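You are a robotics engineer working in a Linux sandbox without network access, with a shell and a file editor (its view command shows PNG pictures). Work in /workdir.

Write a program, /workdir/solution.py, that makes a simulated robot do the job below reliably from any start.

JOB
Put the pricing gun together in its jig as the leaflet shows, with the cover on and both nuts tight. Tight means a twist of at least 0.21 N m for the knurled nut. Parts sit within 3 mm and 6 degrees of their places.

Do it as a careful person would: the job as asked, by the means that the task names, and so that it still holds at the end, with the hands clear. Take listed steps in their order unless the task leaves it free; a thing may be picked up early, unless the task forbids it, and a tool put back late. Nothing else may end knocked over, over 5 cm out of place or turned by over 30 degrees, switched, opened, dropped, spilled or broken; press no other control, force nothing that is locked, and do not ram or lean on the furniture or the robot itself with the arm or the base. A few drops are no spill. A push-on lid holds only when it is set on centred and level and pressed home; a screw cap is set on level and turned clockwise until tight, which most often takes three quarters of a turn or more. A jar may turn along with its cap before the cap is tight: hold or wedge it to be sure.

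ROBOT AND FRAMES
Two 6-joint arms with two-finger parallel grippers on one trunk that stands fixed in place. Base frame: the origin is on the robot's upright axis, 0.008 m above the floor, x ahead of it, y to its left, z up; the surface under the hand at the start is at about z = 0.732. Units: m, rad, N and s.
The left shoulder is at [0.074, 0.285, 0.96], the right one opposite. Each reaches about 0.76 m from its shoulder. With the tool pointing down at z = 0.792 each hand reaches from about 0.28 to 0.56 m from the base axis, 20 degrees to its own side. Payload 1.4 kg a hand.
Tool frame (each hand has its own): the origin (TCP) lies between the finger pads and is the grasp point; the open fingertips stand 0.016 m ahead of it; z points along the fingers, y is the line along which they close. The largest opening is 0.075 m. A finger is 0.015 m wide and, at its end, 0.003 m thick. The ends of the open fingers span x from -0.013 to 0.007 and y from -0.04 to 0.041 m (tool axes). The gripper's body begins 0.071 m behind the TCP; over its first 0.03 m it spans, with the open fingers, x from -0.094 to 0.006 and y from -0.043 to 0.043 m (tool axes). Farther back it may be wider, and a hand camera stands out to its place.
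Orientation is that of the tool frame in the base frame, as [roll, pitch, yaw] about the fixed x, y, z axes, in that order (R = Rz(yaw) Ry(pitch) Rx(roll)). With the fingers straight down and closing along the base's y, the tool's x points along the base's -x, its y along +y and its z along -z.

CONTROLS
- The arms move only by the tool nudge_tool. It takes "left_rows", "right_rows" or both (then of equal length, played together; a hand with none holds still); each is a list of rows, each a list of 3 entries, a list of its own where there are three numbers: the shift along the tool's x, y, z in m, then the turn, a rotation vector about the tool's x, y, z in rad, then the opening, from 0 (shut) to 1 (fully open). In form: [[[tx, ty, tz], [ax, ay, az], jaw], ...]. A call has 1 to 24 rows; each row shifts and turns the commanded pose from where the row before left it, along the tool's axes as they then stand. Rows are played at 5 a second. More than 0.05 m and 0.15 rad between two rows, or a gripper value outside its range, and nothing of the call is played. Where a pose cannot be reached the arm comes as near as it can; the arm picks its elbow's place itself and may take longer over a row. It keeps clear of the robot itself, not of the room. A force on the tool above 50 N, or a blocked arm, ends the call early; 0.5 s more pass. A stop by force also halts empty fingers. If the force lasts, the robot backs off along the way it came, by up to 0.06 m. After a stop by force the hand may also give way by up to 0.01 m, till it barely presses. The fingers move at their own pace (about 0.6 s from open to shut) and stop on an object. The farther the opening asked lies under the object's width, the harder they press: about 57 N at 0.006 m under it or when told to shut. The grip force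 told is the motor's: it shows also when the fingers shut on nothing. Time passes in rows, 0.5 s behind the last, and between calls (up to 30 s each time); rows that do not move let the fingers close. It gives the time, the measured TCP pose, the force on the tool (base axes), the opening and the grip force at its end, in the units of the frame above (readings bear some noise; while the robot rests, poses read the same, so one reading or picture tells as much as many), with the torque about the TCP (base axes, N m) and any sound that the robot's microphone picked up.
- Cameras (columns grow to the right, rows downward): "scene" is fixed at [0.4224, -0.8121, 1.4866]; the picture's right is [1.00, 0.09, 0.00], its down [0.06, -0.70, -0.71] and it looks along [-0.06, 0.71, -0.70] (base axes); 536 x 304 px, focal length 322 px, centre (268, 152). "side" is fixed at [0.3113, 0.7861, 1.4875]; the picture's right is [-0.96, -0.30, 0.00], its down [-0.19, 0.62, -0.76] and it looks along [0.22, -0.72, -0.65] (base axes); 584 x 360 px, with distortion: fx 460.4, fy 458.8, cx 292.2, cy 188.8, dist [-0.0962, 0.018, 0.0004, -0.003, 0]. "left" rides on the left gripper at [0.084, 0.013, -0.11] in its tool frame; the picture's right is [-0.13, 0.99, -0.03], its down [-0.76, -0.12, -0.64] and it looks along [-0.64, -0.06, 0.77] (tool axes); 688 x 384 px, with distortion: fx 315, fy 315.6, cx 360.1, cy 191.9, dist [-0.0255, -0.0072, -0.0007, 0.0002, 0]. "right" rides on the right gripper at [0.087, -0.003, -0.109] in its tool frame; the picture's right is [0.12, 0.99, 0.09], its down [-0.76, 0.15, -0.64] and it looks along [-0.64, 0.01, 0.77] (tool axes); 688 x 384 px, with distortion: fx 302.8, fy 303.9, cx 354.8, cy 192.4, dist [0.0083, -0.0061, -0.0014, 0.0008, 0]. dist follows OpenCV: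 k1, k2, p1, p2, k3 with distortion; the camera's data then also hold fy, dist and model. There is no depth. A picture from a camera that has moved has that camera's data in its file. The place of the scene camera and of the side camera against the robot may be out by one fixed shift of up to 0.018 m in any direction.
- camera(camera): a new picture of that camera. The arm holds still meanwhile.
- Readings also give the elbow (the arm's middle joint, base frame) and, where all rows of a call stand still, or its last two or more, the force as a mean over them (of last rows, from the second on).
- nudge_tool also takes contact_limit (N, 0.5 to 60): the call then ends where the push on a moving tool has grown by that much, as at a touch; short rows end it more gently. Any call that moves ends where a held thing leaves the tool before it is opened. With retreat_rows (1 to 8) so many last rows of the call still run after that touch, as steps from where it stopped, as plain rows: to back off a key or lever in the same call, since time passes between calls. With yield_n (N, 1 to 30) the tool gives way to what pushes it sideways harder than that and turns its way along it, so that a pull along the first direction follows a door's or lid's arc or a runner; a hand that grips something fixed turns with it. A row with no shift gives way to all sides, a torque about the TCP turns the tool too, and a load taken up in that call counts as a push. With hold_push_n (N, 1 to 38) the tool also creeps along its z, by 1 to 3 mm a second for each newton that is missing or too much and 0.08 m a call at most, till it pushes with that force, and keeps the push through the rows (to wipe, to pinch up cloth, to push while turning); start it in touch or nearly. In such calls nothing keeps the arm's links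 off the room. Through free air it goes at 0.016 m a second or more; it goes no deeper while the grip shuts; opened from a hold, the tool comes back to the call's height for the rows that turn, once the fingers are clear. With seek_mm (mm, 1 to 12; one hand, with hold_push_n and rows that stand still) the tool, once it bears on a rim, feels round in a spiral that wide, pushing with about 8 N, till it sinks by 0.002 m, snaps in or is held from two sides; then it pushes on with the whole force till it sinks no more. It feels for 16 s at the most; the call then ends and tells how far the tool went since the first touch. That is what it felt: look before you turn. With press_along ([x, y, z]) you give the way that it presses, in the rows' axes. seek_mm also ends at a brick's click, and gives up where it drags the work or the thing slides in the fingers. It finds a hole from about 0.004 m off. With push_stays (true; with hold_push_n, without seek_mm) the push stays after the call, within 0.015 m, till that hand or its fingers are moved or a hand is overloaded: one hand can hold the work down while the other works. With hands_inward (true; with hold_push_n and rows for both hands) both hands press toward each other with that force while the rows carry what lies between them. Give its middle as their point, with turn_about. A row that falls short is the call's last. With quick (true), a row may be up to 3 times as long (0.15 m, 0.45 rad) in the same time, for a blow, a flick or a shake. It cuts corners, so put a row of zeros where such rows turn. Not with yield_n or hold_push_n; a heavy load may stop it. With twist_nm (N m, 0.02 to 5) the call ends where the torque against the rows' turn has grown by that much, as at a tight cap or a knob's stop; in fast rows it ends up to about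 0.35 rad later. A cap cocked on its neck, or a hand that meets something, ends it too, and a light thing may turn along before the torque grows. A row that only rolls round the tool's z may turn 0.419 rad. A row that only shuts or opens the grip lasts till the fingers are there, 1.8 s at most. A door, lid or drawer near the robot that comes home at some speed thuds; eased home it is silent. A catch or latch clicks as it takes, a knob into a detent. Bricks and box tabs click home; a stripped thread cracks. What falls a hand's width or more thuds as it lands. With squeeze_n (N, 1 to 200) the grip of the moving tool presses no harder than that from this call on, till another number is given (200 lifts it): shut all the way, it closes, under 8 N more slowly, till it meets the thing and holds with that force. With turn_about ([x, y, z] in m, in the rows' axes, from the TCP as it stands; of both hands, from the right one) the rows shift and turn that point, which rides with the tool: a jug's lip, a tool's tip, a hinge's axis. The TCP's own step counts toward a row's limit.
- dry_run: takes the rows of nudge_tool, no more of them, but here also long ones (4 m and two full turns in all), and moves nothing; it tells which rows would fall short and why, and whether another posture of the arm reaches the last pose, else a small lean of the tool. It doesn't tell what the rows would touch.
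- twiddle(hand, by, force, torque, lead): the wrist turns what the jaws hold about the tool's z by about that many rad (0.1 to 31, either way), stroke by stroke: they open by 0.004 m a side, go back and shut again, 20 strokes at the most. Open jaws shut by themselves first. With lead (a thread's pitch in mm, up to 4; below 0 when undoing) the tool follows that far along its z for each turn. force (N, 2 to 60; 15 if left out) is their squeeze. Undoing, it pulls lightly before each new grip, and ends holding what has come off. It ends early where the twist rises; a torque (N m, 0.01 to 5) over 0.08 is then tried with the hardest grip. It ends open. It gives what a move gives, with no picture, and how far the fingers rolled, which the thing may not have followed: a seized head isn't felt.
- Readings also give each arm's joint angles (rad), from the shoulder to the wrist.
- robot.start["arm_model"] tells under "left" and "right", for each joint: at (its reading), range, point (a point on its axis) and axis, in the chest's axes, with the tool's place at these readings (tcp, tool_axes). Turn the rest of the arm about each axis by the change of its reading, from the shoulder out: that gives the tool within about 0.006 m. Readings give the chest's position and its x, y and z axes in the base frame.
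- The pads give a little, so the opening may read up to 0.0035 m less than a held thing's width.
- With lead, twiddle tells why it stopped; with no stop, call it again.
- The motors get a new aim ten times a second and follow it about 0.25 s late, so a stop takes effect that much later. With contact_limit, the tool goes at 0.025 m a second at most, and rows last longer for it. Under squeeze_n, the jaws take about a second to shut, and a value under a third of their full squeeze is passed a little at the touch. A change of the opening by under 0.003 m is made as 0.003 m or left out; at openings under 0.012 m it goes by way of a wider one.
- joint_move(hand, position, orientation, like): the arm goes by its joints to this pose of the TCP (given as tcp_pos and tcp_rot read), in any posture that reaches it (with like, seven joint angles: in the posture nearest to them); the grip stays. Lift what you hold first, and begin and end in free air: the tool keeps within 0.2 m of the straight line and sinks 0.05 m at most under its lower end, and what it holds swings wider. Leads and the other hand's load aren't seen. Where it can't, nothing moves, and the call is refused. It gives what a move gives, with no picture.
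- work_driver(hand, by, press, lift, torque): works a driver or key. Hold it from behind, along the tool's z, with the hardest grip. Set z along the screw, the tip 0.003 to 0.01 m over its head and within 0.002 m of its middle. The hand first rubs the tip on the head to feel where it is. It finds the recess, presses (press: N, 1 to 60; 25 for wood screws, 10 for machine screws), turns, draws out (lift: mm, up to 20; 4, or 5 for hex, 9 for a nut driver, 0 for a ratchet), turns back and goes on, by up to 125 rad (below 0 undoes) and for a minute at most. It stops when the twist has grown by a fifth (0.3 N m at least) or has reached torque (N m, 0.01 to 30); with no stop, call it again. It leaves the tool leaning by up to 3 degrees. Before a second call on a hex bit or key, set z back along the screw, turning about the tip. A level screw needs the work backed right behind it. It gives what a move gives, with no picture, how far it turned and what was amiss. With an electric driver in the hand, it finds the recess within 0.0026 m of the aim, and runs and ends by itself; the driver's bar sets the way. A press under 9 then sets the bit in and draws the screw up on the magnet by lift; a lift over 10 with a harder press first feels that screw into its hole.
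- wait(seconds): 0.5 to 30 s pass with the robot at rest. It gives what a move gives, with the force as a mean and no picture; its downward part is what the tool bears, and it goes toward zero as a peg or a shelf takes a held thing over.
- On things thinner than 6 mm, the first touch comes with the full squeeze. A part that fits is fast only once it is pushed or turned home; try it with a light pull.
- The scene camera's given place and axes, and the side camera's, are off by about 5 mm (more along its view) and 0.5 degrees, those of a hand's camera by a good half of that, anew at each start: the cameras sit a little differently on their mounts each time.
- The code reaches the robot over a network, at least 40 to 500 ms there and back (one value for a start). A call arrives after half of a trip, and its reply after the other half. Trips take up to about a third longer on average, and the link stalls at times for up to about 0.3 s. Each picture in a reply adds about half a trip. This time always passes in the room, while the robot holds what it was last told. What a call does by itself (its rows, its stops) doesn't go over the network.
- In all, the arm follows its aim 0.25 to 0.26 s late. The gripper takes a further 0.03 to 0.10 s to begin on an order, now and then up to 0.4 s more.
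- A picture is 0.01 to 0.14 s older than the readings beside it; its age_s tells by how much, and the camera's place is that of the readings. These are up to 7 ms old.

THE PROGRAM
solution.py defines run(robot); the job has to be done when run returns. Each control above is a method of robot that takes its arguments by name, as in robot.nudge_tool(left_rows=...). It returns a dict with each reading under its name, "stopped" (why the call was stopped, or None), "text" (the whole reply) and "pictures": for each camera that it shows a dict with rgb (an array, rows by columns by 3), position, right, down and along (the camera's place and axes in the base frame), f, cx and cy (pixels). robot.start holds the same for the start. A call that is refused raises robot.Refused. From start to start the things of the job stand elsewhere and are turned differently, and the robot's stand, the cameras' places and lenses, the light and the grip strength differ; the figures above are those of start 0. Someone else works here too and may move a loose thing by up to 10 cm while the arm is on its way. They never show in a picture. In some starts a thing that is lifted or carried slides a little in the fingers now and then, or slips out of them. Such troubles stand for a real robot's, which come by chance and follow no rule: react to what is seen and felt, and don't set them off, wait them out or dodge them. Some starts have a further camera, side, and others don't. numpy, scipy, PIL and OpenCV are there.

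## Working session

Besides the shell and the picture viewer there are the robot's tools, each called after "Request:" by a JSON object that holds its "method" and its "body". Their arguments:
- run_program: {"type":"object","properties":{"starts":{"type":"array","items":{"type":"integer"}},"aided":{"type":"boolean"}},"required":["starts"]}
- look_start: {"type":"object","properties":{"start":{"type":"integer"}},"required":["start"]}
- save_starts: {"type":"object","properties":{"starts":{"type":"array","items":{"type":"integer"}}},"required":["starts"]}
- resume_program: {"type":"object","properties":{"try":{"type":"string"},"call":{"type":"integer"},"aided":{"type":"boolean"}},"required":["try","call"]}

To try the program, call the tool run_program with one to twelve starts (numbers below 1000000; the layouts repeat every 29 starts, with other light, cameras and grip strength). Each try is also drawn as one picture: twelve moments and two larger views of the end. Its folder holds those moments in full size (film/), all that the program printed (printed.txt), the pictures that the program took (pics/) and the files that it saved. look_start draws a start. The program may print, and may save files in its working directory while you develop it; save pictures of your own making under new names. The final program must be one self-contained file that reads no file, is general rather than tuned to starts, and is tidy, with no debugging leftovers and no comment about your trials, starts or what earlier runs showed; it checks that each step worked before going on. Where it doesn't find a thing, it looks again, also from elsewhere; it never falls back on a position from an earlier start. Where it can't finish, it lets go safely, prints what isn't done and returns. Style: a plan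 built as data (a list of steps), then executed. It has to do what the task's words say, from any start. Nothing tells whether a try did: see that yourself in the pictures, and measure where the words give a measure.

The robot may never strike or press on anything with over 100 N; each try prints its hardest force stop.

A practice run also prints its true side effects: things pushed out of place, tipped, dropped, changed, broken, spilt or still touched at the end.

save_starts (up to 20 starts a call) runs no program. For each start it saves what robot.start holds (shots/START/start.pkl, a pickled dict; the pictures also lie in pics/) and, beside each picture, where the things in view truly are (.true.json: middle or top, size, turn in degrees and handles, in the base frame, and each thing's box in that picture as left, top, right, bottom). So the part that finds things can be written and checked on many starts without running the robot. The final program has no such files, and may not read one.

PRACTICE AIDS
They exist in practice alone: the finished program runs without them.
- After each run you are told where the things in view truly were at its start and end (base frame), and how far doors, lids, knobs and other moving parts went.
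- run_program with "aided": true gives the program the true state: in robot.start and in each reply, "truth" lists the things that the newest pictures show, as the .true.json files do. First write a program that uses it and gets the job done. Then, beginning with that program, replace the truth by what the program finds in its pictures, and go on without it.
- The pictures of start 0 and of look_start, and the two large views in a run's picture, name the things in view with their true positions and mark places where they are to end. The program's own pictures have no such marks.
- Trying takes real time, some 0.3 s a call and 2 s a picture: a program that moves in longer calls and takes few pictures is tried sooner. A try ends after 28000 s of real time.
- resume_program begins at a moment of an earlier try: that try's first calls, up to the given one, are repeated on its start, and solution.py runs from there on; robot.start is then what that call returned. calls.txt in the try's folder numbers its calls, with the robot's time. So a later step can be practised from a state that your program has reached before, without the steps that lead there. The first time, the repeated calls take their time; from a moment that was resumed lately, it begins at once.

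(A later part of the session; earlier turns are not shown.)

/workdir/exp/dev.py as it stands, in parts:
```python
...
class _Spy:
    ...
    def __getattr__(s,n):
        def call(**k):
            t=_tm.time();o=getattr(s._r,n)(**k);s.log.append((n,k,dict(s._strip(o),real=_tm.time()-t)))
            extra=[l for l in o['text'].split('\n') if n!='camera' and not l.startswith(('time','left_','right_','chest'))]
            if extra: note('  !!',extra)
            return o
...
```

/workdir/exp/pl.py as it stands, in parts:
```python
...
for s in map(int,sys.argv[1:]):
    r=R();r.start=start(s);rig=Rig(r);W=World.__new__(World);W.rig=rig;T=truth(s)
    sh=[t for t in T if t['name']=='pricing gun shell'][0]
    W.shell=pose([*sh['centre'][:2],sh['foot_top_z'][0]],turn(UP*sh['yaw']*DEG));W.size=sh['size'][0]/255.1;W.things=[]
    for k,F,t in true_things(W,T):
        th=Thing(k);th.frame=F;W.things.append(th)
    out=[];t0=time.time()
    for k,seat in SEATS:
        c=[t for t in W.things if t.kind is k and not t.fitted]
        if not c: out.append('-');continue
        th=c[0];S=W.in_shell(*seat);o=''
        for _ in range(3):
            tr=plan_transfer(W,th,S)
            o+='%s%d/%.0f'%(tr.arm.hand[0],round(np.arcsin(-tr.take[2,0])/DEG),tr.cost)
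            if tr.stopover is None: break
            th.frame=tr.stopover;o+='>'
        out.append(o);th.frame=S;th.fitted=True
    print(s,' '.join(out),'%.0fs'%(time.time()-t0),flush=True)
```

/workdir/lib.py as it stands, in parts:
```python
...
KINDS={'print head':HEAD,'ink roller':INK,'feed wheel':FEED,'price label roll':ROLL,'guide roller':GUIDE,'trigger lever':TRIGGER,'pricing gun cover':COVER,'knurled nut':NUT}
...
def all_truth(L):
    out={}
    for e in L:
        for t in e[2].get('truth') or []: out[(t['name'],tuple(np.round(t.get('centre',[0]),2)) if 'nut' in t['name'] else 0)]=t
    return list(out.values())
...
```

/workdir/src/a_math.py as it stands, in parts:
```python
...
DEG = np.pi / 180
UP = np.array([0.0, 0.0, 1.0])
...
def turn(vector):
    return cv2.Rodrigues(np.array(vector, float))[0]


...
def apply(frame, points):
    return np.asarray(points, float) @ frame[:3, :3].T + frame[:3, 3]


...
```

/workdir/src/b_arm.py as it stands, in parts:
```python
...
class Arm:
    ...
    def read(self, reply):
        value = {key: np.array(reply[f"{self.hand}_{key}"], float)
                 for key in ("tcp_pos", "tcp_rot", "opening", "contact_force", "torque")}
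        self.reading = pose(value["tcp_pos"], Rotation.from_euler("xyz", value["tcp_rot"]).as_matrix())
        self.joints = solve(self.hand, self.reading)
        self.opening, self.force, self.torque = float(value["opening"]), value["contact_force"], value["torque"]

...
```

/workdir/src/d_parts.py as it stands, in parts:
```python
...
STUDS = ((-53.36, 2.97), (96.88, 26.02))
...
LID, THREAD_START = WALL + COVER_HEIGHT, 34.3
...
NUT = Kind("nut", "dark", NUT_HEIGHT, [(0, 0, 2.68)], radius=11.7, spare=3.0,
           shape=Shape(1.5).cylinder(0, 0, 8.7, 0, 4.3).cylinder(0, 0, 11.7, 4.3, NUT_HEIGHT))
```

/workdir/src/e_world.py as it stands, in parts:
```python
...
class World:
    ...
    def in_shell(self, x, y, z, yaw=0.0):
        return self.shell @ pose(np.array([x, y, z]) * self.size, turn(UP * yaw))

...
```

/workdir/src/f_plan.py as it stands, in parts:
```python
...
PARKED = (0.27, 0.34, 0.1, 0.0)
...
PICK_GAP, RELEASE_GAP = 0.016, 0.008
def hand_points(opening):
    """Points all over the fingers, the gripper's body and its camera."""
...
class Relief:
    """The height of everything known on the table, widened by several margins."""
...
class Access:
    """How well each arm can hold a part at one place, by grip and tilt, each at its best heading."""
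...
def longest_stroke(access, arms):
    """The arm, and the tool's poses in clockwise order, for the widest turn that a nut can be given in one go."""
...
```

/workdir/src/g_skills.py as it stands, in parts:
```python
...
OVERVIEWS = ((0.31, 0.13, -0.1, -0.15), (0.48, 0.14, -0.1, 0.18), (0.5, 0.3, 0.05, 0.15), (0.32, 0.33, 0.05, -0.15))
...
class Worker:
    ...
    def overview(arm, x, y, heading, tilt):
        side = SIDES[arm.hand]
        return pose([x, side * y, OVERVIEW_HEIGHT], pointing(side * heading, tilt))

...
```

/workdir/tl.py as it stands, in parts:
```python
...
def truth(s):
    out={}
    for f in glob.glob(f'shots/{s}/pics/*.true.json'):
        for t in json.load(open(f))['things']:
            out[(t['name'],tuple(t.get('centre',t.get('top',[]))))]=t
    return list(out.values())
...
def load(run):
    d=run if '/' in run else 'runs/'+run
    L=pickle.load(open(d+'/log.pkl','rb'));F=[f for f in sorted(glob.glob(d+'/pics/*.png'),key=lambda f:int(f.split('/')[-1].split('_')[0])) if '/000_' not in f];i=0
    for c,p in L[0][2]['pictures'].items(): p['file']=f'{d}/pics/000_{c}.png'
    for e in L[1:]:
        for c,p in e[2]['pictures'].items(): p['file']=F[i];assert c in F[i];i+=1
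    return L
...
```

Request:
{"method": "run_program", "body": {"starts": [1,9], "aided": true}}

```text
start 1: the program ran to its end; ended at 335 s after 154 calls; force stops 0; side effects: none; picture: runs/014_start1/film.png
truly, at the start (base frame, m): price label roll middle [0.459, -0.247, 0.761], turned -12.0 degrees; guide roller middle [0.45, -0.145, 0.761], turned -17.0 degrees; feed wheel middle [0.306, -0.24, 0.761], turned 8.0 degrees; ink roller middle [0.498, -0.317, 0.761], turned -20.0 degrees; print head middle [0.557, 0.242, 0.761], turned 150.0 degrees; trigger lever middle [0.469, 0.289, 0.761], turned 44.0 degrees; pricing gun cover middle [0.325, 0.164, 0.76], turned 67.0 degrees; knurled nut middle [0.377, -0.194, 0.757], turned 78.0 degrees; knurled nut middle [0.384, -0.333, 0.749], turned 145.0 degrees; pricing gun parts board middle [0.387, 0.023, 0.75], turned -95.0 degrees; pricing gun shell middle [0.449, 0.016, 0.77], turned -95.0 degrees; yellow t-shirt middle [0.666, -0.347, 0.779], its own corners (two of the hem, then the upper outer ends) [[0.583, -0.329, 0.743], [0.676, -0.32, 0.743], [0.673, -0.449, 0.743], [0.615, -0.267, 0.743]], the middle of its top edge [0.747, -0.424, 0.749], 17% lying open; spray bottle middle [0.703, -0.039, 0.877], turned -21.0 degrees
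truly, at the end (base frame, m): price label roll middle [0.459, -0.247, 0.761], turned -12.0 degrees; guide roller middle [0.45, -0.145, 0.761], turned -17.0 degrees; feed wheel middle [0.306, -0.239, 0.761], turned 8.0 degrees; ink roller middle [0.498, -0.317, 0.761], turned -20.0 degrees; print head middle [0.557, 0.242, 0.761], turned 150.0 degrees; trigger lever middle [0.469, 0.29, 0.761], turned 44.0 degrees; pricing gun cover middle [0.45, 0.016, 0.771], turned -96.0 degrees; knurled nut middle [0.377, -0.194, 0.757], turned 78.0 degrees; knurled nut middle [0.465, -0.084, 0.787], turned 178.0 degrees; pen pot middle [0.471, 0.507, 0.791], turned -57.0 degrees; pricing gun parts board middle [0.387, 0.023, 0.75], turned -95.0 degrees; pricing gun shell middle [0.449, 0.016, 0.77], turned -96.0 degrees; yellow t-shirt middle [0.666, -0.347, 0.779], its own corners (two of the hem, then the upper outer ends) [[0.583, -0.329, 0.743], [0.676, -0.32, 0.743], [0.673, -0.449, 0.743], [0.615, -0.267, 0.743]], the middle of its top edge [0.747, -0.424, 0.749], 17% lying open

start 9: the program ran to its end; ended at 249 s after 130 calls; force stops 0; side effects: none; picture: runs/014_start9/film.png
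truly, at the start (base frame, m): price label roll middle [0.52, -0.197, 0.759], turned -31.0 degrees; guide roller middle [0.334, -0.225, 0.759], turned 1.0 degrees; feed wheel middle [0.44, -0.215, 0.759], turned 50.0 degrees; ink roller middle [0.522, -0.112, 0.759], turned 27.0 degrees; print head middle [0.473, 0.368, 0.759], turned 166.0 degrees; trigger lever middle [0.394, 0.311, 0.759], turned -44.0 degrees; pricing gun cover middle [0.298, 0.189, 0.757], turned -93.0 degrees; knurled nut middle [0.28, -0.224, 0.755], turned 142.0 degrees; knurled nut middle [0.414, -0.149, 0.755], turned 97.0 degrees; pricing gun parts board middle [0.381, 0.066, 0.748], turned -89.0 degrees; pricing gun shell middle [0.44, 0.066, 0.767], turned -89.0 degrees; spray bottle middle [0.366, 0.565, 0.875], turned 58.0 degrees
truly, at the end (base frame, m): price label roll middle [0.52, -0.197, 0.759], turned -31.0 degrees; guide roller middle [0.334, -0.225, 0.759], turned 1.0 degrees; feed wheel middle [0.44, -0.214, 0.759], turned 50.0 degrees; ink roller middle [0.522, -0.112, 0.759], turned 27.0 degrees; print head middle [0.473, 0.368, 0.759], turned 166.0 degrees; trigger lever middle [0.394, 0.311, 0.759], turned -44.0 degrees; pricing gun cover middle [0.441, 0.066, 0.768], turned -90.0 degrees; knurled nut middle [0.28, -0.224, 0.755], turned 142.0 degrees; knurled nut middle [0.442, 0.117, 0.783], turned 109.0 degrees; spray bottle middle [0.366, 0.565, 0.875], turned 58.0 degrees; pricing gun parts board middle [0.381, 0.066, 0.748], turned -89.0 degrees; pricing gun shell middle [0.44, 0.066, 0.767], turned -89.0 degrees
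```

```bash
cd /workdir; for s in 1 9; do grep "TRY\|WIG\|stroke\|rest\|step\|!!\|real" runs/014_start$s/dbg.txt | sed 's/  */ /g; s/\[ /[/g; s/ \]/]/g' | cut -c1-170 | awk '/stroke [2-9] /{next} {print}'; done; python3 -c "
from tl import *
L=load('014_start1');print([(len(e[1].get('right_rows',[])),round(e[2]['real'],1)) for e in L[62:100]])"
```

```text
1 !! ["left joints allow a turn about the tool's z of: [2.618, -1.571]", "right joints allow a turn about the tool's z of: [1.571, -2.618]"]
4 !! ["left joints allow a turn about the tool's z of: [2.269, -1.745]", "right joints allow a turn about the tool's z of: [1.745, -2.269]"]
7 !! ["left joints allow a turn about the tool's z of: [2.094, -2.094]", "right joints allow a turn about the tool's z of: [2.094, -2.094]"]
10 !! ["left joints allow a turn about the tool's z of: [2.094, -2.094]", "right joints allow a turn about the tool's z of: [2.094, -2.094]"]
13 !! ["left joints allow a turn about the tool's z of: [2.094, -2.094]"]
15 !! ["left joints allow a turn about the tool's z of: [2.793, -1.222]"]
17 !! ["left joints allow a turn about the tool's z of: [1.396, -2.793]"]
19 !! ["left joints allow a turn about the tool's z of: [2.094, -2.094]"]
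20 !! ["right joints allow a turn about the tool's z of: [2.094, -1.92]"]
22 !! ["right joints allow a turn about the tool's z of: [2.967, -1.222]"]
24 !! ["right joints allow a turn about the tool's z of: [1.396, -2.793]"]
26 !! ["right joints allow a turn about the tool's z of: [2.094, -2.094]"]
27 !! ["right joints allow a turn about the tool's z of: [2.269, -1.92]"]
28 !! ["left joints allow a turn about the tool's z of: [3.84, -0.349]"]
30 !! ["left joints allow a turn about the tool's z of: [3.84, -0.349]"]
32 !! ["left joints allow a turn about the tool's z of: [3.84, -0.349]"]
33 !! ["left joints allow a turn about the tool's z of: [3.84, -0.349]"]
34 !! ["left joints allow a turn about the tool's z of: [3.84, -0.349]"]
36 !! ["left joints allow a turn about the tool's z of: [1.745, -2.443]"]
37 !! ["left joints allow a turn about the tool's z of: [1.047, -0.524]"]
38 !! ["right joints allow a turn about the tool's z of: [1.92, -2.269]"]
40 !! ["left joints allow a turn about the tool's z of: [1.047, -1.571]"]
42 !! ["left joints allow a turn about the tool's z of: [1.047, -0.873]"]
44 !! ["left joints allow a turn about the tool's z of: [1.047, -3.142]"]
45 TRY cover 0 depth 11.52 off [-2.55 -0.73 1.92 -0.14 0.75 0.49] lag [0.12 0.06 1.89] [1.6 -1.7 -0.5]
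46 !! ["left joints allow a turn about the tool's z of: [1.047, -3.142]"]
48 !! ["left joints allow a turn about the tool's z of: [1.047, -0.349]"]
49 !! ["left joints allow a turn about the tool's z of: [2.094, -2.269]"]
50 !! ["right joints allow a turn about the tool's z of: [0.698, -3.491]"]
52 !! ["right joints allow a turn about the tool's z of: [2.269, -1.92]"]
53 !! ["right joints allow a turn about the tool's z of: [3.491, -0.698]"]
55 !! ["left joints allow a turn about the tool's z of: [2.618, -1.571]", "right joints allow a turn about the tool's z of: [1.745, -2.443]"]
58 !! ["left joints allow a turn about the tool's z of: [2.443, -1.745]", "right joints allow a turn about the tool's z of: [1.92, -2.269]"]
61 !! ["left joints allow a turn about the tool's z of: [2.094, -1.92]", "right joints allow a turn about the tool's z of: [2.094, -2.094]"]
64 !! ["left joints allow a turn about the tool's z of: [2.094, -2.094]", "right joints allow a turn about the tool's z of: [2.269, -1.92]"]
67 !! ["left joints allow a turn about the tool's z of: [2.094, -2.269]"]
68 !! ["right joints allow a turn about the tool's z of: [0.698, -3.491]"]
70 !! ["right joints allow a turn about the tool's z of: [0.698, -3.491]"]
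72 !! ["right joints allow a turn about the tool's z of: [0.698, -3.491]"]
73 !! ["right joints allow a turn about the tool's z of: [0.698, -3.491]"]
74 !! ["right joints allow a turn about the tool's z of: [0.698, -3.491]"]
76 !! ["right joints allow a turn about the tool's z of: [1.92, -2.094]"]
77 !! ["right joints allow a turn about the tool's z of: [2.094, -2.094]"]
79 !! ["right joints allow a turn about the tool's z of: [2.094, -2.094]"]
81 !! ["right joints allow a turn about the tool's z of: [2.094, -2.094]"]
82 TRY nut 0 depth 2.6 off [1.22 -0.6 1.67 0.12 0.29 -150.97] lag [3.81 -1.48 9.36] [3.3 1.7 5.3]
83 !! ["right joints allow a turn about the tool's z of: [2.094, -2.094]"]
84 WIG nut 0 depth 6.3 off [-1.39 0.07 -2.04 0.33 0.21 -151.04] lag [5.52 -0.31 6.] [7.5 3.7 2.9]
85 !! ["right joints allow a turn about the tool's z of: [2.094, -2.094]"]
85 stroke right 17 5.0
86 !! ["right joints allow a turn about the tool's z of: [2.967, -1.222]"]
88 !! ["right joints allow a turn about the tool's z of: [2.967, -1.222]"]
89 !! ["right joints allow a turn about the tool's z of: [2.967, -1.222]"]
90 !! ["right joints allow a turn about the tool's z of: [0.175, -4.014]"]
90 stroke 0 True t 186.3 open 23.7 14.8 [-0.08 -0.04 0.06] [0.5 0.7 0.9] [-0.08 0.3 -0.1 0.18 -0.04 -0.32]
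91 !! ["right joints allow a turn about the tool's z of: [2.967, -1.222]"]
92 !! ["right joints allow a turn about the tool's z of: [0.175, -4.014]"]
92 stroke 1 True t 193.2 open 23.4 15.9 [0.04 -0.07 0.03] [1.5 0.9 1.2] [1.36 0.03 -1.03 0.28 -0.06 -0.44]
93 !! ["right joints allow a turn about the tool's z of: [2.967, -1.222]"]
94 !! ["right joints allow a turn about the tool's z of: [0.175, -4.014]"]
95 !! ["right joints allow a turn about the tool's z of: [2.967, -1.222]"]
96 !! ["right joints allow a turn about the tool's z of: [0.175, -4.014]"]
98 !! ["right joints allow a turn about the tool's z of: [2.967, -1.222]"]
99 !! ["right joints allow a turn about the tool's z of: [0.175, -4.014]"]
100 !! ["right joints allow a turn about the tool's z of: [2.967, -1.222]"]
101 !! ["right joints allow a turn about the tool's z of: [0.175, -4.014]"]
102 !! ["right joints allow a turn about the tool's z of: [2.967, -1.222]"]
103 !! ["right joints allow a turn about the tool's z of: [0.175, -4.014]"]
104 !! ["right joints allow a turn about the tool's z of: [2.967, -1.222]"]
105 !! ["right joints allow a turn about the tool's z of: [0.175, -4.014]"]
107 !! ["right joints allow a turn about the tool's z of: [2.967, -1.222]"]
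108 !! ["right joints allow a turn about the tool's z of: [0.175, -4.014]"]
109 !! ["right joints allow a turn about the tool's z of: [2.967, -1.222]"]
110 !! ["right joints allow a turn about the tool's z of: [0.175, -4.014]"]
111 !! ["right joints allow a turn about the tool's z of: [2.967, -1.222]"]
112 !! ["right joints allow a turn about the tool's z of: [0.175, -4.014]"]
112 stroke 10 True t 256.5 open 23.0 11.1 [-0.08 0.17 0.05] [3.8 1.4 1.4] [1.28 -0.06 -0.05 0.32 -0.36 -0.27]
113 !! ["right joints allow a turn about the tool's z of: [2.967, -1.222]"]
114 !! ["right joints allow a turn about the tool's z of: [0.175, -4.014]"]
114 stroke 11 True t 263.6 open 23.0 11.0 [0. -0.23 -0.01] [-0.2 0.1 2.4] [0.76 0.48 0.06 0.91 -0.69 -0.58]
116 !! ["right joints allow a turn about the tool's z of: [2.967, -1.222]"]
117 !! ["right joints allow a turn about the tool's z of: [0.175, -4.014]"]
117 stroke 12 True t 271.1 open 23.0 11.2 [-0.01 -0.07 0.03] [-0.4 -0.3 2.] [0.16 -0.16 0.77 1.03 -0.71 -0.69]
118 !! ["right joints allow a turn about the tool's z of: [2.967, -1.222]"]
119 !! ["right joints allow a turn about the tool's z of: [0.175, -4.014]"]
119 stroke 13 True t 278.1 open 23.0 10.5 [-0.12 0.11 0.11] [5. 2. 3.7] [0.24 -0.14 0.56 0.91 -0.76 -0.69]
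120 !! ["right joints allow a turn about the tool's z of: [2.967, -1.222]"]
121 !! ["right joints allow a turn about the tool's z of: [0.175, -4.014]"]
121 stroke 14 True t 285.1 open 23.4 13.3 [0.03 0.06 0.16] [1.1 1.7 2.] [9.76 -0.94 -0. 0.38 0.73 -1.85]
122 !! ["right joints allow a turn about the tool's z of: [2.967, -1.222]"]
123 !! ["right joints allow a turn about the tool's z of: [1.92, -2.269]", 'stopped in row 6 (right hand): the held thing left the tool; the commanded pose is now the mea
123 stroke 15 False t 290.4 open 20.6 0.1 [0. -0.06 -0.01] [-0.3 0. 0.2] [0. 0. 0. 0. 0. 0.]
125 !! ["right joints allow a turn about the tool's z of: [1.92, -2.269]"]
125 rest t 292.2 open 20.6 0.0 [0. -0.04 -0.01] [-1.5 0.5 -0.4] [0.11 0.03 0.08 0.01 0.11 -0.]
126 !! ["right joints allow a turn about the tool's z of: [1.92, -2.269]"]
126 rest t 293.4 open 20.6 0.0 [0.03 -0.05 -0.02] [0.1 0.7 -0.3] [0.11 0.03 0.08 0.01 0.11 -0.]
127 !! ["right joints allow a turn about the tool's z of: [1.571, -2.618]"]
129 !! ["right joints allow a turn about the tool's z of: [1.571, -2.618]"]
130 !! ["right joints allow a turn about the tool's z of: [1.571, -2.618]"]
130 step -0.02 True turned -0.23 t 298.7 open 22.9 54.5 [-0.01 0.11 -0.06] [2.5 0.2 0.6] [2.64 -0.51 0.71 0.1 0.56 0.75]
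131 !! ["right joints allow a turn about the tool's z of: [1.571, -2.618]"]
131 step -0.04 True turned -1.09 t 300.1 open 22.9 55.0 [-0.01 0.09 -0.1] [0.2 0.4 0.2] [2.5 -0.14 0.61 0.17 0.59 1.03]
132 !! ["right joints allow a turn about the tool's z of: [1.571, -2.443]"]
132 step -0.06 True turned -1.49 t 301.6 open 22.9 54.5 [-0.09 0.01 -0.22] [-3.1 -0.2 1.2] [1.74 -0.13 0.78 0.11 0.61 1.78]
133 !! ["right joints allow a turn about the tool's z of: [1.571, -2.443]"]
133 step -0.08 True turned -2.4 t 303.0 open 22.9 54.8 [-0.1 -0.01 -0.21] [-1.5 -0.7 -0.3] [2.09 0.21 0.73 0.11 0.64 2.01]
134 !! ["right joints allow a turn about the tool's z of: [1.571, -2.443]"]
134 step -0.1 True turned -3.6 t 304.5 open 22.9 54.7 [-0.14 0.05 -0.21] [-0.4 0.7 -0.4] [2.15 0.46 0.72 0.14 0.56 1.95]
135 !! ["right joints allow a turn about the tool's z of: [1.745, -2.443]"]
135 step -0.12 True turned -4.69 t 306.0 open 22.9 55.0 [-0.08 -0.1 -0.26] [-7.3 -2.9 0.7] [1.96 -0.28 1.01 0.19 0.71 2.01]
136 !! ["right joints allow a turn about the tool's z of: [1.571, -2.443]"]
136 step -0.1 True turned -4.69 t 307.5 open 22.9 54.6 [0.01 -0.07 -0.09] [-2.1 -0.7 0.1] [1.93 -0.04 0.81 0.1 0.71 0.87]
137 !! ["right joints allow a turn about the tool's z of: [1.571, -2.443]"]
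137 step -0.08 True turned -4.63 t 308.9 open 22.9 54.6 [0. 0. 0.06] [2.2 1.3 0.] [1.72 -0.19 0.74 0. 0.6 -0.22]
138 !! ["right joints allow a turn about the tool's z of: [1.571, -2.443]"]
138 step -0.06 True turned -3.83 t 310.3 open 22.9 54.7 [-0.06 -0.09 0.07] [-1.9 0.7 0.3] [1.97 -0.64 0.81 -0.06 0.75 -0.56]
139 !! ["right joints allow a turn about the tool's z of: [1.571, -2.618]"]
139 step -0.04 True turned -3.32 t 311.8 open 22.9 55.3 [-0.03 -0.05 0.17] [-0.8 -0.1 0.5] [2.79 -0.95 0.53 -0.03 0.84 -1.19]
140 !! ["right joints allow a turn about the tool's z of: [1.571, -2.618]"]
140 step -0.02 True turned -2.69 t 313.3 open 22.9 54.7 [0.12 0. 0.19] [-0.2 -1.5 -0.2] [2.62 -1.21 0.56 -0.12 0.82 -1.7]
141 !! ["right joints allow a turn about the tool's z of: [1.571, -2.618]"]
141 step 0.0 True turned -1.72 t 314.8 open 22.9 54.6 [0.06 -0.02 0.23] [1.8 -0.8 0.3] [2.53 -1.28 0.49 -0.13 0.67 -1.88]
142 !! ["right joints allow a turn about the tool's z of: [1.571, -2.618]"]
142 step 0.02 True turned -0.81 t 316.2 open 22.9 55.0 [0.18 -0.03 0.24] [0.7 -1.6 -0.7] [2.56 -1.25 0.49 -0.08 0.69 -2.11]
143 !! ["right joints allow a turn about the tool's z of: [1.571, -2.618]"]
143 step 0.04 True turned 0.29 t 317.7 open 22.9 55.2 [0.19 -0.01 0.23] [0. -0.7 0.3] [2.57 -1.33 0.51 -0.06 0.71 -2.16]
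144 !! ["right joints allow a turn about the tool's z of: [1.571, -2.618]"]
144 step 0.06 True turned 1.37 t 319.1 open 22.9 54.6 [0.22 -0.03 0.27] [-1.1 -1.7 0.] [2.71 -1.22 0.51 -0.1 0.79 -2.22]
145 !! ["right joints allow a turn about the tool's z of: [1.396, -2.618]"]
145 step 0.08 True turned 2.45 t 320.6 open 22.9 55.1 [0.18 -0.06 0.23] [-1. -0.8 0.3] [2.73 -1.31 0.63 -0.04 0.63 -2.28]
146 !! ["right joints allow a turn about the tool's z of: [1.396, -2.618]"]
146 step 0.1 True turned 3.76 t 322.1 open 22.7 55.1 [0.18 -0.04 0.27] [0.1 -0.8 0.] [2.75 -1.2 0.54 0.05 0.69 -2.11]
147 !! ["right joints allow a turn about the tool's z of: [1.396, -2.793]"]
147 step 0.12 True turned 4.68 t 323.6 open 22.7 55.3 [0.15 0.01 0.27] [-1.6 -0.9 0.1] [2.86 -1.41 0.64 0.05 0.77 -2.34]
148 !! ["right joints allow a turn about the tool's z of: [1.396, -2.793]"]
148 step 0.14 True turned 5.99 t 325.0 open 22.7 55.1 [0.02 -0.02 0.26] [2. 0.8 0.4] [2.9 -1.3 0.56 -0.09 0.74 -2.17]
149 !! ["right joints allow a turn about the tool's z of: [1.396, -2.793]"]
149 step 0.16 True turned 7.01 t 326.5 open 22.7 55.2 [0.18 -0.07 0.26] [0.2 0.2 -0.2] [3.02 -1.33 0.56 0.08 0.68 -2.29]
150 !! ["right joints allow a turn about the tool's z of: [1.396, -2.793]"]
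150 step 0.18 True turned 7.81 t 327.9 open 22.7 55.6 [0.23 -0.08 0.25] [0.5 0.4 0.5] [2.99 -1.31 0.67 0.01 0.72 -2.63]
151 !! ["right joints allow a turn about the tool's z of: [1.396, -2.793]"]
151 step 0.2 True turned 8.96 t 329.3 open 22.7 55.0 [0.16 -0.1 0.26] [3.2 1.5 0.3] [2.89 -1.37 0.6 0.02 0.73 -2.63]
152 !! ["right joints allow a turn about the tool's z of: [1.396, -2.793]"]
154 !! ["right joints allow a turn about the tool's z of: [2.269, -1.92]"]
154 real s 625.24 cpu 39.53
1 !! ["left joints allow a turn about the tool's z of: [2.618, -1.571]", "right joints allow a turn about the tool's z of: [1.571, -2.618]"]
4 !! ["left joints allow a turn about the tool's z of: [2.269, -1.745]", "right joints allow a turn about the tool's z of: [1.745, -2.269]"]
7 !! ["left joints allow a turn about the tool's z of: [2.094, -2.094]", "right joints allow a turn about the tool's z of: [2.094, -2.094]"]
10 !! ["left joints allow a turn about the tool's z of: [2.094, -2.094]", "right joints allow a turn about the tool's z of: [2.094, -2.094]"]
13 !! ["left joints allow a turn about the tool's z of: [2.094, -2.094]"]
15 !! ["left joints allow a turn about the tool's z of: [2.793, -1.222]"]
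17 !! ["left joints allow a turn about the tool's z of: [1.222, -2.967]"]
19 !! ["left joints allow a turn about the tool's z of: [2.094, -2.094]"]
20 !! ["right joints allow a turn about the tool's z of: [2.094, -2.094]"]
22 !! ["right joints allow a turn about the tool's z of: [2.793, -1.222]"]
24 !! ["right joints allow a turn about the tool's z of: [1.222, -2.793]"]
26 !! ["right joints allow a turn about the tool's z of: [2.094, -2.094]"]
27 !! ["right joints allow a turn about the tool's z of: [2.269, -2.094]"]
28 !! ["left joints allow a turn about the tool's z of: [0.873, -3.316]"]
30 !! ["left joints allow a turn about the tool's z of: [0.873, -3.316]"]
32 !! ["left joints allow a turn about the tool's z of: [0.873, -3.316]"]
33 !! ["left joints allow a turn about the tool's z of: [0.873, -3.316]"]
34 !! ["left joints allow a turn about the tool's z of: [0.873, -3.316]"]
35 !! ["left joints allow a turn about the tool's z of: [0.873, -3.316]"]
37 !! ["left joints allow a turn about the tool's z of: [1.047, -3.142]"]
38 !! ["right joints allow a turn about the tool's z of: [1.745, -0.524]"]
40 !! ["left joints allow a turn about the tool's z of: [1.047, -3.142]"]
42 !! ["left joints allow a turn about the tool's z of: [1.047, -3.142]"]
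44 !! ["left joints allow a turn about the tool's z of: [1.047, -3.142]"]
46 !! ["left joints allow a turn about the tool's z of: [1.047, -3.142]"]
47 TRY cover 0 depth 8.56 off [-2.87 0.81 4.27 0.06 0.18 0.14] lag [0.55 -2. 2.48] [-0.3 -0.7 -0.1]
48 !! ["left joints allow a turn about the tool's z of: [1.047, -3.142]"]
50 !! ["left joints allow a turn about the tool's z of: [1.047, -3.142]"]
51 !! ["left joints allow a turn about the tool's z of: [2.094, -2.269]"]
52 !! ["right joints allow a turn about the tool's z of: [2.094, -2.269]"]
54 !! ["right joints allow a turn about the tool's z of: [2.094, -2.094]"]
56 !! ["right joints allow a turn about the tool's z of: [2.094, -2.094]"]
57 !! ["right joints allow a turn about the tool's z of: [2.094, -2.094]"]
59 !! ["right joints allow a turn about the tool's z of: [2.094, -1.92]"]
61 !! ["right joints allow a turn about the tool's z of: [2.094, -1.92]"]
63 !! ["right joints allow a turn about the tool's z of: [2.094, -1.92]"]
64 TRY nut 0 depth 4.3 off [0.48 -0.04 -0.26 -0.52 0.04 119.29] lag [1.28 0.07 7.24] [-0.1 0.5 2.5]
65 !! ["right joints allow a turn about the tool's z of: [2.094, -1.92]"]
65 stroke left 23 -0.0
66 !! ["right joints allow a turn about the tool's z of: [2.269, -2.094]"]
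67 !! ["left joints allow a turn about the tool's z of: [4.014, -0.175]"]
69 !! ["left joints allow a turn about the tool's z of: [4.014, -0.175]"]
70 !! ["left joints allow a turn about the tool's z of: [4.014, -0.175]"]
71 !! ["left joints allow a turn about the tool's z of: [0.175, -4.014]"]
71 stroke 0 True t 110.6 open 22.1 17.3 [-0.22 -0.15 0.06] [1.1 -0.4 0.4] [0.68 0.28 0.39 -0.02 -0.04 -0.61]
72 !! ["left joints allow a turn about the tool's z of: [4.014, -0.175]"]
73 !! ["left joints allow a turn about the tool's z of: [0.175, -4.014]"]
73 stroke 1 True t 118.3 open 22.1 15.3 [-0.06 -0.05 0.02] [1.6 0.3 -0.3] [3.69 1.09 -0.05 0.06 0.7 -0.38]
74 !! ["left joints allow a turn about the tool's z of: [4.014, -0.175]"]
75 !! ["left joints allow a turn about the tool's z of: [0.175, -4.014]"]
76 !! ["left joints allow a turn about the tool's z of: [4.014, -0.175]"]
77 !! ["left joints allow a turn about the tool's z of: [0.175, -4.014]"]
79 !! ["left joints allow a turn about the tool's z of: [4.014, -0.175]"]
80 !! ["left joints allow a turn about the tool's z of: [0.175, -4.014]"]
81 !! ["left joints allow a turn about the tool's z of: [4.014, -0.175]"]
82 !! ["left joints allow a turn about the tool's z of: [0.175, -4.014]"]
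83 !! ["left joints allow a turn about the tool's z of: [4.014, -0.175]"]
84 !! ["left joints allow a turn about the tool's z of: [0.175, -4.014]"]
85 !! ["left joints allow a turn about the tool's z of: [4.014, -0.175]"]
86 !! ["left joints allow a turn about the tool's z of: [0.175, -4.014]"]
88 !! ["left joints allow a turn about the tool's z of: [4.014, -0.175]"]
89 !! ["left joints allow a turn about the tool's z of: [0.175, -4.014]"]
90 !! ["left joints allow a turn about the tool's z of: [4.014, -0.175]"]
91 !! ["left joints allow a turn about the tool's z of: [0.175, -4.014]"]
92 !! ["left joints allow a turn about the tool's z of: [4.014, -0.175]"]
93 !! ["left joints allow a turn about the tool's z of: [0.175, -4.014]"]
93 stroke 10 True t 188.1 open 22.1 15.5 [-0.11 -0.05 0.16] [1. -1.4 0.9] [0.91 0.56 0.34 0.05 0.43 -1.22]
94 !! ["left joints allow a turn about the tool's z of: [4.014, -0.175]"]
95 !! ["left joints allow a turn about the tool's z of: [0.175, -4.014]"]
95 stroke 11 True t 196.2 open 22.2 21.8 [0.01 0.03 0.16] [2. -0.3 1.8] [6.87 1.15 0.2 -0.61 1.25 -1.63]
97 !! ["left joints allow a turn about the tool's z of: [4.014, -0.175]"]
98 !! ["left joints allow a turn about the tool's z of: [0.175, -4.014]"]
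98 stroke 12 True t 204.1 open 22.2 16.8 [0.03 0.08 0.09] [2.7 -1.1 1.] [7.32 1.24 0.54 -0.84 1.8 -1.53]
99 !! ["left joints allow a turn about the tool's z of: [4.014, -0.175]"]
100 !! ["left joints allow a turn about the tool's z of: [0.175, -3.84]", 'stopped in row 17 (left hand): the held thing left the tool; the commanded pose is now the meas
100 stroke 13 False t 211.8 open 19.1 0.0 [0.02 0.03 0.01] [0.4 0.4 -0.3] [0. 0. 0. 0. 0. 0.]
101 !! ["left joints allow a turn about the tool's z of: [0.175, -3.84]"]
101 rest t 212.7 open 19.1 0.2 [-0.03 0.04 -0.01] [0. -0.1 0.5] [0. -0. 0.1 0. -0. 0.06]
102 !! ["left joints allow a turn about the tool's z of: [0.175, -3.84]"]
102 rest t 213.7 open 19.1 0.1 [-0.04 -0.01 -0.02] [0.1 0.5 -0.5] [0. -0. 0.1 0. -0. 0.06]
103 !! ["left joints allow a turn about the tool's z of: [2.094, -2.094]"]
105 !! ["left joints allow a turn about the tool's z of: [2.094, -2.094]"]
106 !! ["left joints allow a turn about the tool's z of: [2.094, -2.094]"]
106 step -0.02 True turned -0.63 t 219.7 open 21.7 58.2 [-0.05 -0.02 -0.09] [2.1 -0.5 0.4] [-1.57 0.41 -0.22 -0.36 -0.09 0.56]
107 !! ["left joints allow a turn about the tool's z of: [2.094, -2.094]"]
107 step -0.04 True turned -1.2 t 220.9 open 21.7 57.9 [-0.03 -0.02 -0.11] [1.9 -0.5 2.] [-1.26 0.11 -0.22 -0.36 -0.04 1.13]
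108 !! ["left joints allow a turn about the tool's z of: [2.094, -2.094]"]
108 step -0.06 True turned -1.49 t 222.1 open 21.7 57.7 [-0.04 0.03 -0.24] [0.5 0.4 1.2] [-0.99 -0.04 -0.41 -0.36 -0.05 1.99]
109 !! ["left joints allow a turn about the tool's z of: [2.094, -2.094]"]
109 step -0.08 True turned -2.29 t 223.2 open 21.7 58.5 [-0.09 0.05 -0.25] [-0.3 -0.4 1.1] [-0.89 -0.1 -0.4 -0.36 -0.07 2.34]
110 !! ["left joints allow a turn about the tool's z of: [2.094, -2.094]"]
110 step -0.1 True turned -3.49 t 224.4 open 21.7 58.0 [-0.09 0.03 -0.26] [0.8 -0.4 1.6] [-0.97 -0.08 -0.39 -0.36 0.03 2.28]
111 !! ["left joints allow a turn about the tool's z of: [2.094, -1.92]"]
111 step -0.12 True turned -4.81 t 225.5 open 21.7 57.9 [-0.1 0.02 -0.23] [0.3 -0.2 1.7] [-0.95 -0.11 -0.37 -0.36 0.01 2.11]
112 !! ["left joints allow a turn about the tool's z of: [2.094, -2.094]"]
112 step -0.1 True turned -4.81 t 226.7 open 21.7 57.8 [-0.08 0.02 -0.07] [0.2 0.3 0.1] [-0.89 -0.22 -0.37 -0.36 0.01 0.96]
113 !! ["left joints allow a turn about the tool's z of: [2.094, -2.094]"]
113 step -0.08 True turned -4.7 t 227.8 open 21.7 58.0 [-0.06 -0.05 0.04] [-0.6 -1.5 0.5] [-0.94 -0.29 -0.27 -0.36 0.02 -0.07]
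114 !! ["left joints allow a turn about the tool's z of: [2.094, -2.094]"]
114 step -0.06 True turned -4.12 t 229.0 open 21.7 58.0 [-0.02 0.02 0.11] [0.1 0.7 0.5] [-0.86 -0.09 -0.38 -0.42 0.03 -0.64]
115 !! ["left joints allow a turn about the tool's z of: [2.094, -2.094]"]
115 step -0.04 True turned -3.78 t 230.2 open 21.7 58.1 [0.09 0.03 0.13] [-0.9 -0.5 0.4] [-0.91 -0.16 -0.38 -0.36 0.04 -1.45]
116 !! ["left joints allow a turn about the tool's z of: [2.094, -2.094]"]
116 step -0.02 True turned -3.09 t 231.3 open 21.7 57.7 [0.13 -0.03 0.24] [-2.1 -0.4 -0.3] [-1.46 -0.31 -0.39 -0.37 -0.12 -1.9]
117 !! ["left joints allow a turn about the tool's z of: [2.094, -2.094]"]
117 step 0.0 True turned -2.64 t 232.5 open 21.7 57.6 [0.25 -0.11 0.33] [1.4 -2.2 0.1] [-1.61 -0.54 -0.49 -0.31 -0.12 -2.59]
118 !! ["left joints allow a turn about the tool's z of: [2.094, -2.094]"]
118 step 0.02 True turned -1.78 t 233.6 open 21.7 57.8 [0.24 -0.14 0.3] [0.3 -1.9 0.7] [-1.58 -0.42 -0.5 -0.31 -0.1 -2.88]
119 !! ["left joints allow a turn about the tool's z of: [1.92, -2.094]"]
119 step 0.04 True turned -0.8 t 234.8 open 21.7 57.9 [0.26 -0.16 0.37] [1.7 -2.8 0.9] [-1.64 -0.47 -0.5 -0.08 -0.21 -3.05]
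120 !! ["left joints allow a turn about the tool's z of: [1.92, -2.094]"]
120 step 0.06 True turned 0.29 t 235.9 open 21.7 57.7 [0.21 -0.19 0.33] [-0.2 -2.1 1.3] [-1.66 -0.44 -0.51 0.04 -0.19 -3.11]
121 !! ["left joints allow a turn about the tool's z of: [1.92, -2.269]"]
121 step 0.08 True turned 1.38 t 237.1 open 21.7 57.6 [0.08 -0.12 0.39] [1.5 -2. -0.4] [-1.74 -0.84 -0.53 -0.08 -0.17 -3.16]
122 !! ["left joints allow a turn about the tool's z of: [1.92, -2.269]"]
122 step 0.1 True turned 2.52 t 238.3 open 21.7 57.9 [0.16 -0.21 0.35] [1. -2. 1.4] [-1.79 -0.67 -0.44 0.04 -0.27 -3.16]
123 !! ["left joints allow a turn about the tool's z of: [1.92, -2.269]"]
123 step 0.12 True turned 3.5 t 239.4 open 21.7 58.1 [0.08 -0.1 0.39] [1.4 -1.3 0.3] [-1.93 -0.79 -0.46 -0.08 -0.25 -3.34]
124 !! ["left joints allow a turn about the tool's z of: [1.92, -2.269]"]
124 step 0.14 True turned 4.47 t 240.6 open 21.7 58.5 [-0.06 -0.09 0.35] [-2.5 1. 0.5] [-1.59 -1.27 -0.06 0.05 -0.12 -3.51]
125 !! ["left joints allow a turn about the tool's z of: [1.92, -2.269]"]
125 step 0.16 True turned 5.73 t 241.7 open 21.7 57.8 [0.1 -0.14 0.38] [-1.6 -0.7 -0.7] [-1.51 -1.07 -0.28 0.05 -0.1 -3.39]
126 !! ["left joints allow a turn about the tool's z of: [1.92, -2.269]"]
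126 step 0.18 True turned 6.88 t 242.9 open 21.7 57.2 [0.09 -0.11 0.39] [1.3 -0.9 0.1] [-1.61 -0.98 -0.19 -0.02 -0.48 -3.39]
127 !! ["left joints allow a turn about the tool's z of: [1.745, -2.269]"]
127 step 0.2 True turned 8.02 t 244.1 open 21.7 57.6 [0.07 -0.13 0.41] [-0.2 -1.1 0.5] [-1.58 -0.86 -0.31 0.04 -0.52 -3.39]
128 !! ["left joints allow a turn about the tool's z of: [1.745, -2.269]"]
130 !! ["left joints allow a turn about the tool's z of: [2.094, -2.269]"]
130 real s 616.23 cpu 20.81
[(0, 0.7), (0, 0.7), (7, 1.4), (0, 0.6), (0, 0.6), (0, 7.8), (14, 2.5), (0, 0.6), (6, 1.5), (0, 0.7), (2, 1.0), (1, 0.8), (1, 1.0), (0, 0.8), (24, 5.6), (2, 1.2), (0, 0.7), (2, 1.3), (0, 0.7), (4, 2.7), (0, 1.3), (10, 7.2), (0, 1.2), (5, 2.5), (9, 1.5), (0, 0.7), (4, 1.1), (3, 1.8), (15, 10.2), (9, 5.1), (15, 11.1), (9, 4.7), (15, 11.6), (9, 4.9), (15, 15.5), (0, 1.6), (9, 7.4), (15, 16.2)]
```

```bash
cd /workdir && export OMP_NUM_THREADS=1 OPENBLAS_NUM_THREADS=1
python3 - <<'E'
s=open('exp/dev.py').read()
s=s.replace("('time','left_','right_','chest')","('time','left_','right_','chest','left joints','right joints')")
open('exp/dev.py','w').write(s)
s=open('exp/pl.py').read()
s=s.replace("T=truth(s)\n","""T=truth(s)
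    for d in glob.glob('runs/01*_start%d'%s):
        have={t['name'] for t in T};T=T+[t for t in all_truth(pickle.load(open(d+'/log.pkl','rb'))[:27]) if t['name'] not in have]
    if not any(t['name']=='pricing gun shell' for t in T): continue
    CL={t['name']:t for t in T if t['name'] not in KINDS and 'shell' not in t['name'] and 'board' not in t['name']}
    def gap(tool,w):
        p=apply(tool,hand_points(w+PICK_GAP));o=[]
        for n,t in CL.items():
            q=(p-t['centre'])@turn(UP*t.get('yaw',0)*DEG);h=np.array(t['size'])/2
            d=np.linalg.norm((np.abs(q)-h).clip(0),axis=1).min() if 'pot' not in n else np.hypot((np.hypot(q[:,0],q[:,1])-h[0]).clip(0),(q[:,2]-h[2]).clip(0)).min()
            if d<0.03: o.append('{%s %.0f}'%(n[-5:],d*1e3))
        return ''.join(o)
""")
s=s.replace("tr.cost)\n","tr.cost)+gap(tr.take,tr.width)+gap(tr.put,tr.width).upper()\n")
s=s.replace("    print(s,","""    for st in STUDS:
        a,tl=longest_stroke(Access(W,Relief(W,[t for t in W.things if t.kind is NUT and np.linalg.norm((t.frame-W.in_shell(*st,LID))[:3,3])<.01]+[None]).__class__(W,([t for t in W.things if t.kind is NUT and np.linalg.norm((t.frame-W.in_shell(*st,LID))[:3,3])<.01]+[None])[0]),NUT,W.in_shell(*st,LID),0.016),rig.arms)
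        out.append('|%s%d:%d'%(a.hand[0],round(np.arcsin(-tl[0][2,0])/DEG),len(tl)*10-10)+min([gap(t,.024) for t in tl],key=lambda x:-len(x)))
    out.append(''.join(gap(Worker.overview(a,*v),0) for a in rig.arms for v in OVERVIEWS+(PARKED,)))
    print(s,""")
open('exp/pl.py','w').write(s)
E
python3 exp/pl.py $(seq 0 28); python3 -c "
from tl import *
for s in (2,8):
  for t in truth(s):
    if t['name'] in ('knurled nut','print head','pricing gun shell'): print(s,t['name'],t['centre'],t['yaw'],t['tilt'])
print({t['name']:t['size'] for s in range(12) for t in truth(s) if t['size'][2]>0.04})"
```

```text
2 print head [0.496, 0.427, 0.752] -69.0 0
2 knurled nut [0.461, -0.253, 0.74] 53.0 0
2 knurled nut [0.687, 0.029, 0.74] 75.0 0
2 pricing gun shell [0.527, 0.13, 0.76] -83.0 0
8 print head [0.607, 0.185, 0.769] 168.0 0
8 knurled nut [0.589, -0.168, 0.765] 63.0 0
8 knurled nut [0.589, -0.3, 0.765] 56.0 0
8 pricing gun shell [0.507, 0.013, 0.778] -92.0 0Traceback (most recent call last):
  File "/workdir/exp/pl.py", line 29, in <module>
    o+='%s%d/%.0f'%(tr.arm.hand[0],round(np.arcsin(-tr.take[2,0])/DEG),tr.cost)+gap(tr.take,tr.width)+gap(tr.put,tr.width).upper()
                                                                                ~~~^^^^^^^^^^^^^^^^^^
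  File "/workdir/exp/pl.py", line 14, in gap
    q=(p-t['centre'])@turn(UP*t.get('yaw',0)*DEG);h=np.array(t['size'])/2
                                                             ~^^^^^^^^
KeyError: 'size'
Traceback (most recent call last):
  File "<string>", line 6, in <module>
    print({t['name']:t['size'] for s in range(12) for t in truth(s) if t['size'][2]>0.04})
                                                                       ~^^^^^^^^
KeyError: 'size'
```

```bash
cd /workdir && export OMP_NUM_THREADS=1 OPENBLAS_NUM_THREADS=1 && sed -i "s/h=np.array(t\['size'\])\/2/h=np.array(t.get('size',[.2,.2,.075]))\/2/" exp/pl.py && python3 exp/pl.py $(seq 0 28); python3 -c "
from tl import *
print({t['name']:t['size'] for s in range(12) for t in truth(s) if t.get('size',[0,0,0])[2]>0.04})"
```

```text
0 l30/2{aflet 25}>r15/2 r10/3{shirt 26} r10/0 r15/1 r20/4 l25/6 r5/1 r10/2 r15/3{shirt 1} |r10:160 |r0:180  1s
1 l0/2 r25/5 r15/1 r20/2 r25/5 l0/1 l20/4 r20/4 r5/2 |l10:210 |r5:160  1s
2 l5/1 l5/2 l20/2 r15/0>l15/1 r45/3{shirt 25}>l10/1 l15/2>l5/1 l-10/5 r5/0>l5/1 l50/50>l25/6 |l10:210 |l40:120  2s
3 l0/4 r15/3 r10/1 r15/1 r20/4{n pot 0} l10/2 l0/1>r5/1 r0/4 r5/0 |l15:210 |r5:170  1s
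4 l10/1 r5/0>l0/1 r30/6{shirt 28} r35/7 r25/1>l10/1 l15/1{aflet 1}>l5/1 l25/5 l20/4 r40/3>r20/4 |l5:220 |r45:130  2s
5 l5/1{aflet 0} r5/0>l5/1 l5/0 r5/0>l5/0 l5/0 l-10/4 l5/1 r15/1{shirt 15}>l5/0 r20/4 |l10:210 |l20:160 {aflet 15} 2s
6 l5/3 r20/5 r15/2 r25/4 r30/6 l0/1>l10/2 r20/3 r20/4 r10/1 |l10:220 |r10:170  1s
7 l10/1 r25/5 r25/3 r25/4 r30/8 l15/2 r25/6 r25/6 r0/2 |l20:190 |r20:140  1s
8 l-10/inf r25/1>l5/0 r25/3 r30/5 r35/9 l15/2 r25/5 r25/1>l0/2 r15/3 |l15:190 |r20:130  2s
9 l0/2 r25/6 r20/3 r25/4 r5/0>l5/0 l-5/1 l10/1 r25/6 r10/1 |l0:220 |r10:160  1s
10 l5/2 r0/2 r10/1 r15/1 r20/4 l15/1{aflet 0}>r5/1 r5/1 r0/2 r10/1 |l20:190 |r0:180  1s
11 l25/4{aflet 30} r-10/1>l5/1 r5/0>l10/0 l30/5 l30/7 l5/1 l-10/6 r40/2{shirt 9}>l10/1 r25/6 |l15:200 |l40:120  2s
12 l20/4{aflet 0} r30/1{shirt 8}>l0/1 l20/2 r30/6 r30/2>l15/3 l10/1>l10/2 r30/5 r20/1{shirt 0}>l0/2 r15/2 |l20:180 |r25:130  2s
13 l5/1 r20/4 r25/4 r20/2 r25/5 l5/1 r15/2 r20/4 r20/4 |l15:210 |r10:170  1s
14 l20/5 r20/5 r15/2 r20/3{shirt 23} r25/6 l10/4 l0/1>r15/2 r20/4 r5/1 |l20:170 |r10:160  1s
15 l15/4 r30/7 r25/4 r30/6 r30/2>l15/3 l0/1>l15/4 l40/12 r40/3>l0/2 r20/4 |l20:180 |r30:130  2s
16 l10/1{aflet 27} r20/4 r15/1 r15/2{shirt 27} r25/5 l0/2 l5/1 r15/3 r15/4 |l10:210 |r0:160  1s
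17 l5/3{aflet 2} r30/7 r25/3 r25/3 r10/0>l5/1 l5/4{aflet 9} l-5/3 r5/2>l5/0 r5/1 |l0:210 |r10:150  1s
18 l0/9 l20/4 r20/3 r25/4 r35/9 l0/1>r20/4 r25/4 r25/6 r0/2 |l35:130 |r10:160  1s
19 l10/4 l5/2 l25/5 r25/1>l20/2 r10/0>l15/2 l15/3 l-5/1>l40/11 l15/3 r25/6 |l15:200 |r35:110  2s
20 l15/3 r30/7 l15/1 r35/7 l20/4 l15/5 l40/12 r5/0>l0/2 r20/4 |l20:160 |r40:130  1s
21 l0/3 r30/1>l5/2 r5/0{shirt 28}>l5/0 r5/0{shirt 23}>l5/0 r30/1{shirt 12}>l5/0 l-5/3 l5/1 r10/0>l5/0 r-5/3 |l0:210 |l20:190 {aflet 26} 2s
22 l15/2 r10/0>l-5/1 r5/0>l5/0 r20/1>l10/1 r5/0>l10/1 l10/7 l-5/3 r0/0>l5/1 l20/4 |l5:210 |l40:140  2s
23 l10/5{aflet 26} r25/5 r20/3{shirt 29} r25/4{shirt 17} r30/7 l10/0>r15/3 r20/2 r25/6{shirt 7} r10/1 |l10:210 |r10:160  1s
24 l5/2 r0/1 r10/1{shirt 20} r10/1{shirt 0} r-5/3 l10/0>r5/1 r5/1 r10/1 r5/0 |l15:210 |r-5:180  1s
25 l5/1 r25/7 r20/2 r25/4 r5/0>l5/1 l-10/2 l15/2 r25/6 r15/2 |l5:210 |r5:160  1s
26 l10/4 r5/0>l5/1 r30/1{shirt 21}>l5/1 r5/0>l20/2 l30/6 l5/2 l35/10 r5/0>l10/1 r25/6 |l10:210 |r35:110  2s
27 l20/7 r25/1>l5/0 l10/1 r25/4 l10/1 l5/2 r20/3 r5/0>l5/1 r10/1 |l5:210 |r15:150  1s
28 l20/6 r30/6 r20/3 r25/4 r5/0{shirt 4}>l5/1 l20/2>r15/3 l15/3 r25/6 r5/1 |l5:210 |r10:150  1s
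{'spray bottle': [0.111, 0.058, 0.27], 'pen pot': [0.08, 0.08, 0.098], 'pricing gun leaflet': [0.397, 0.182, 0.251]}
```

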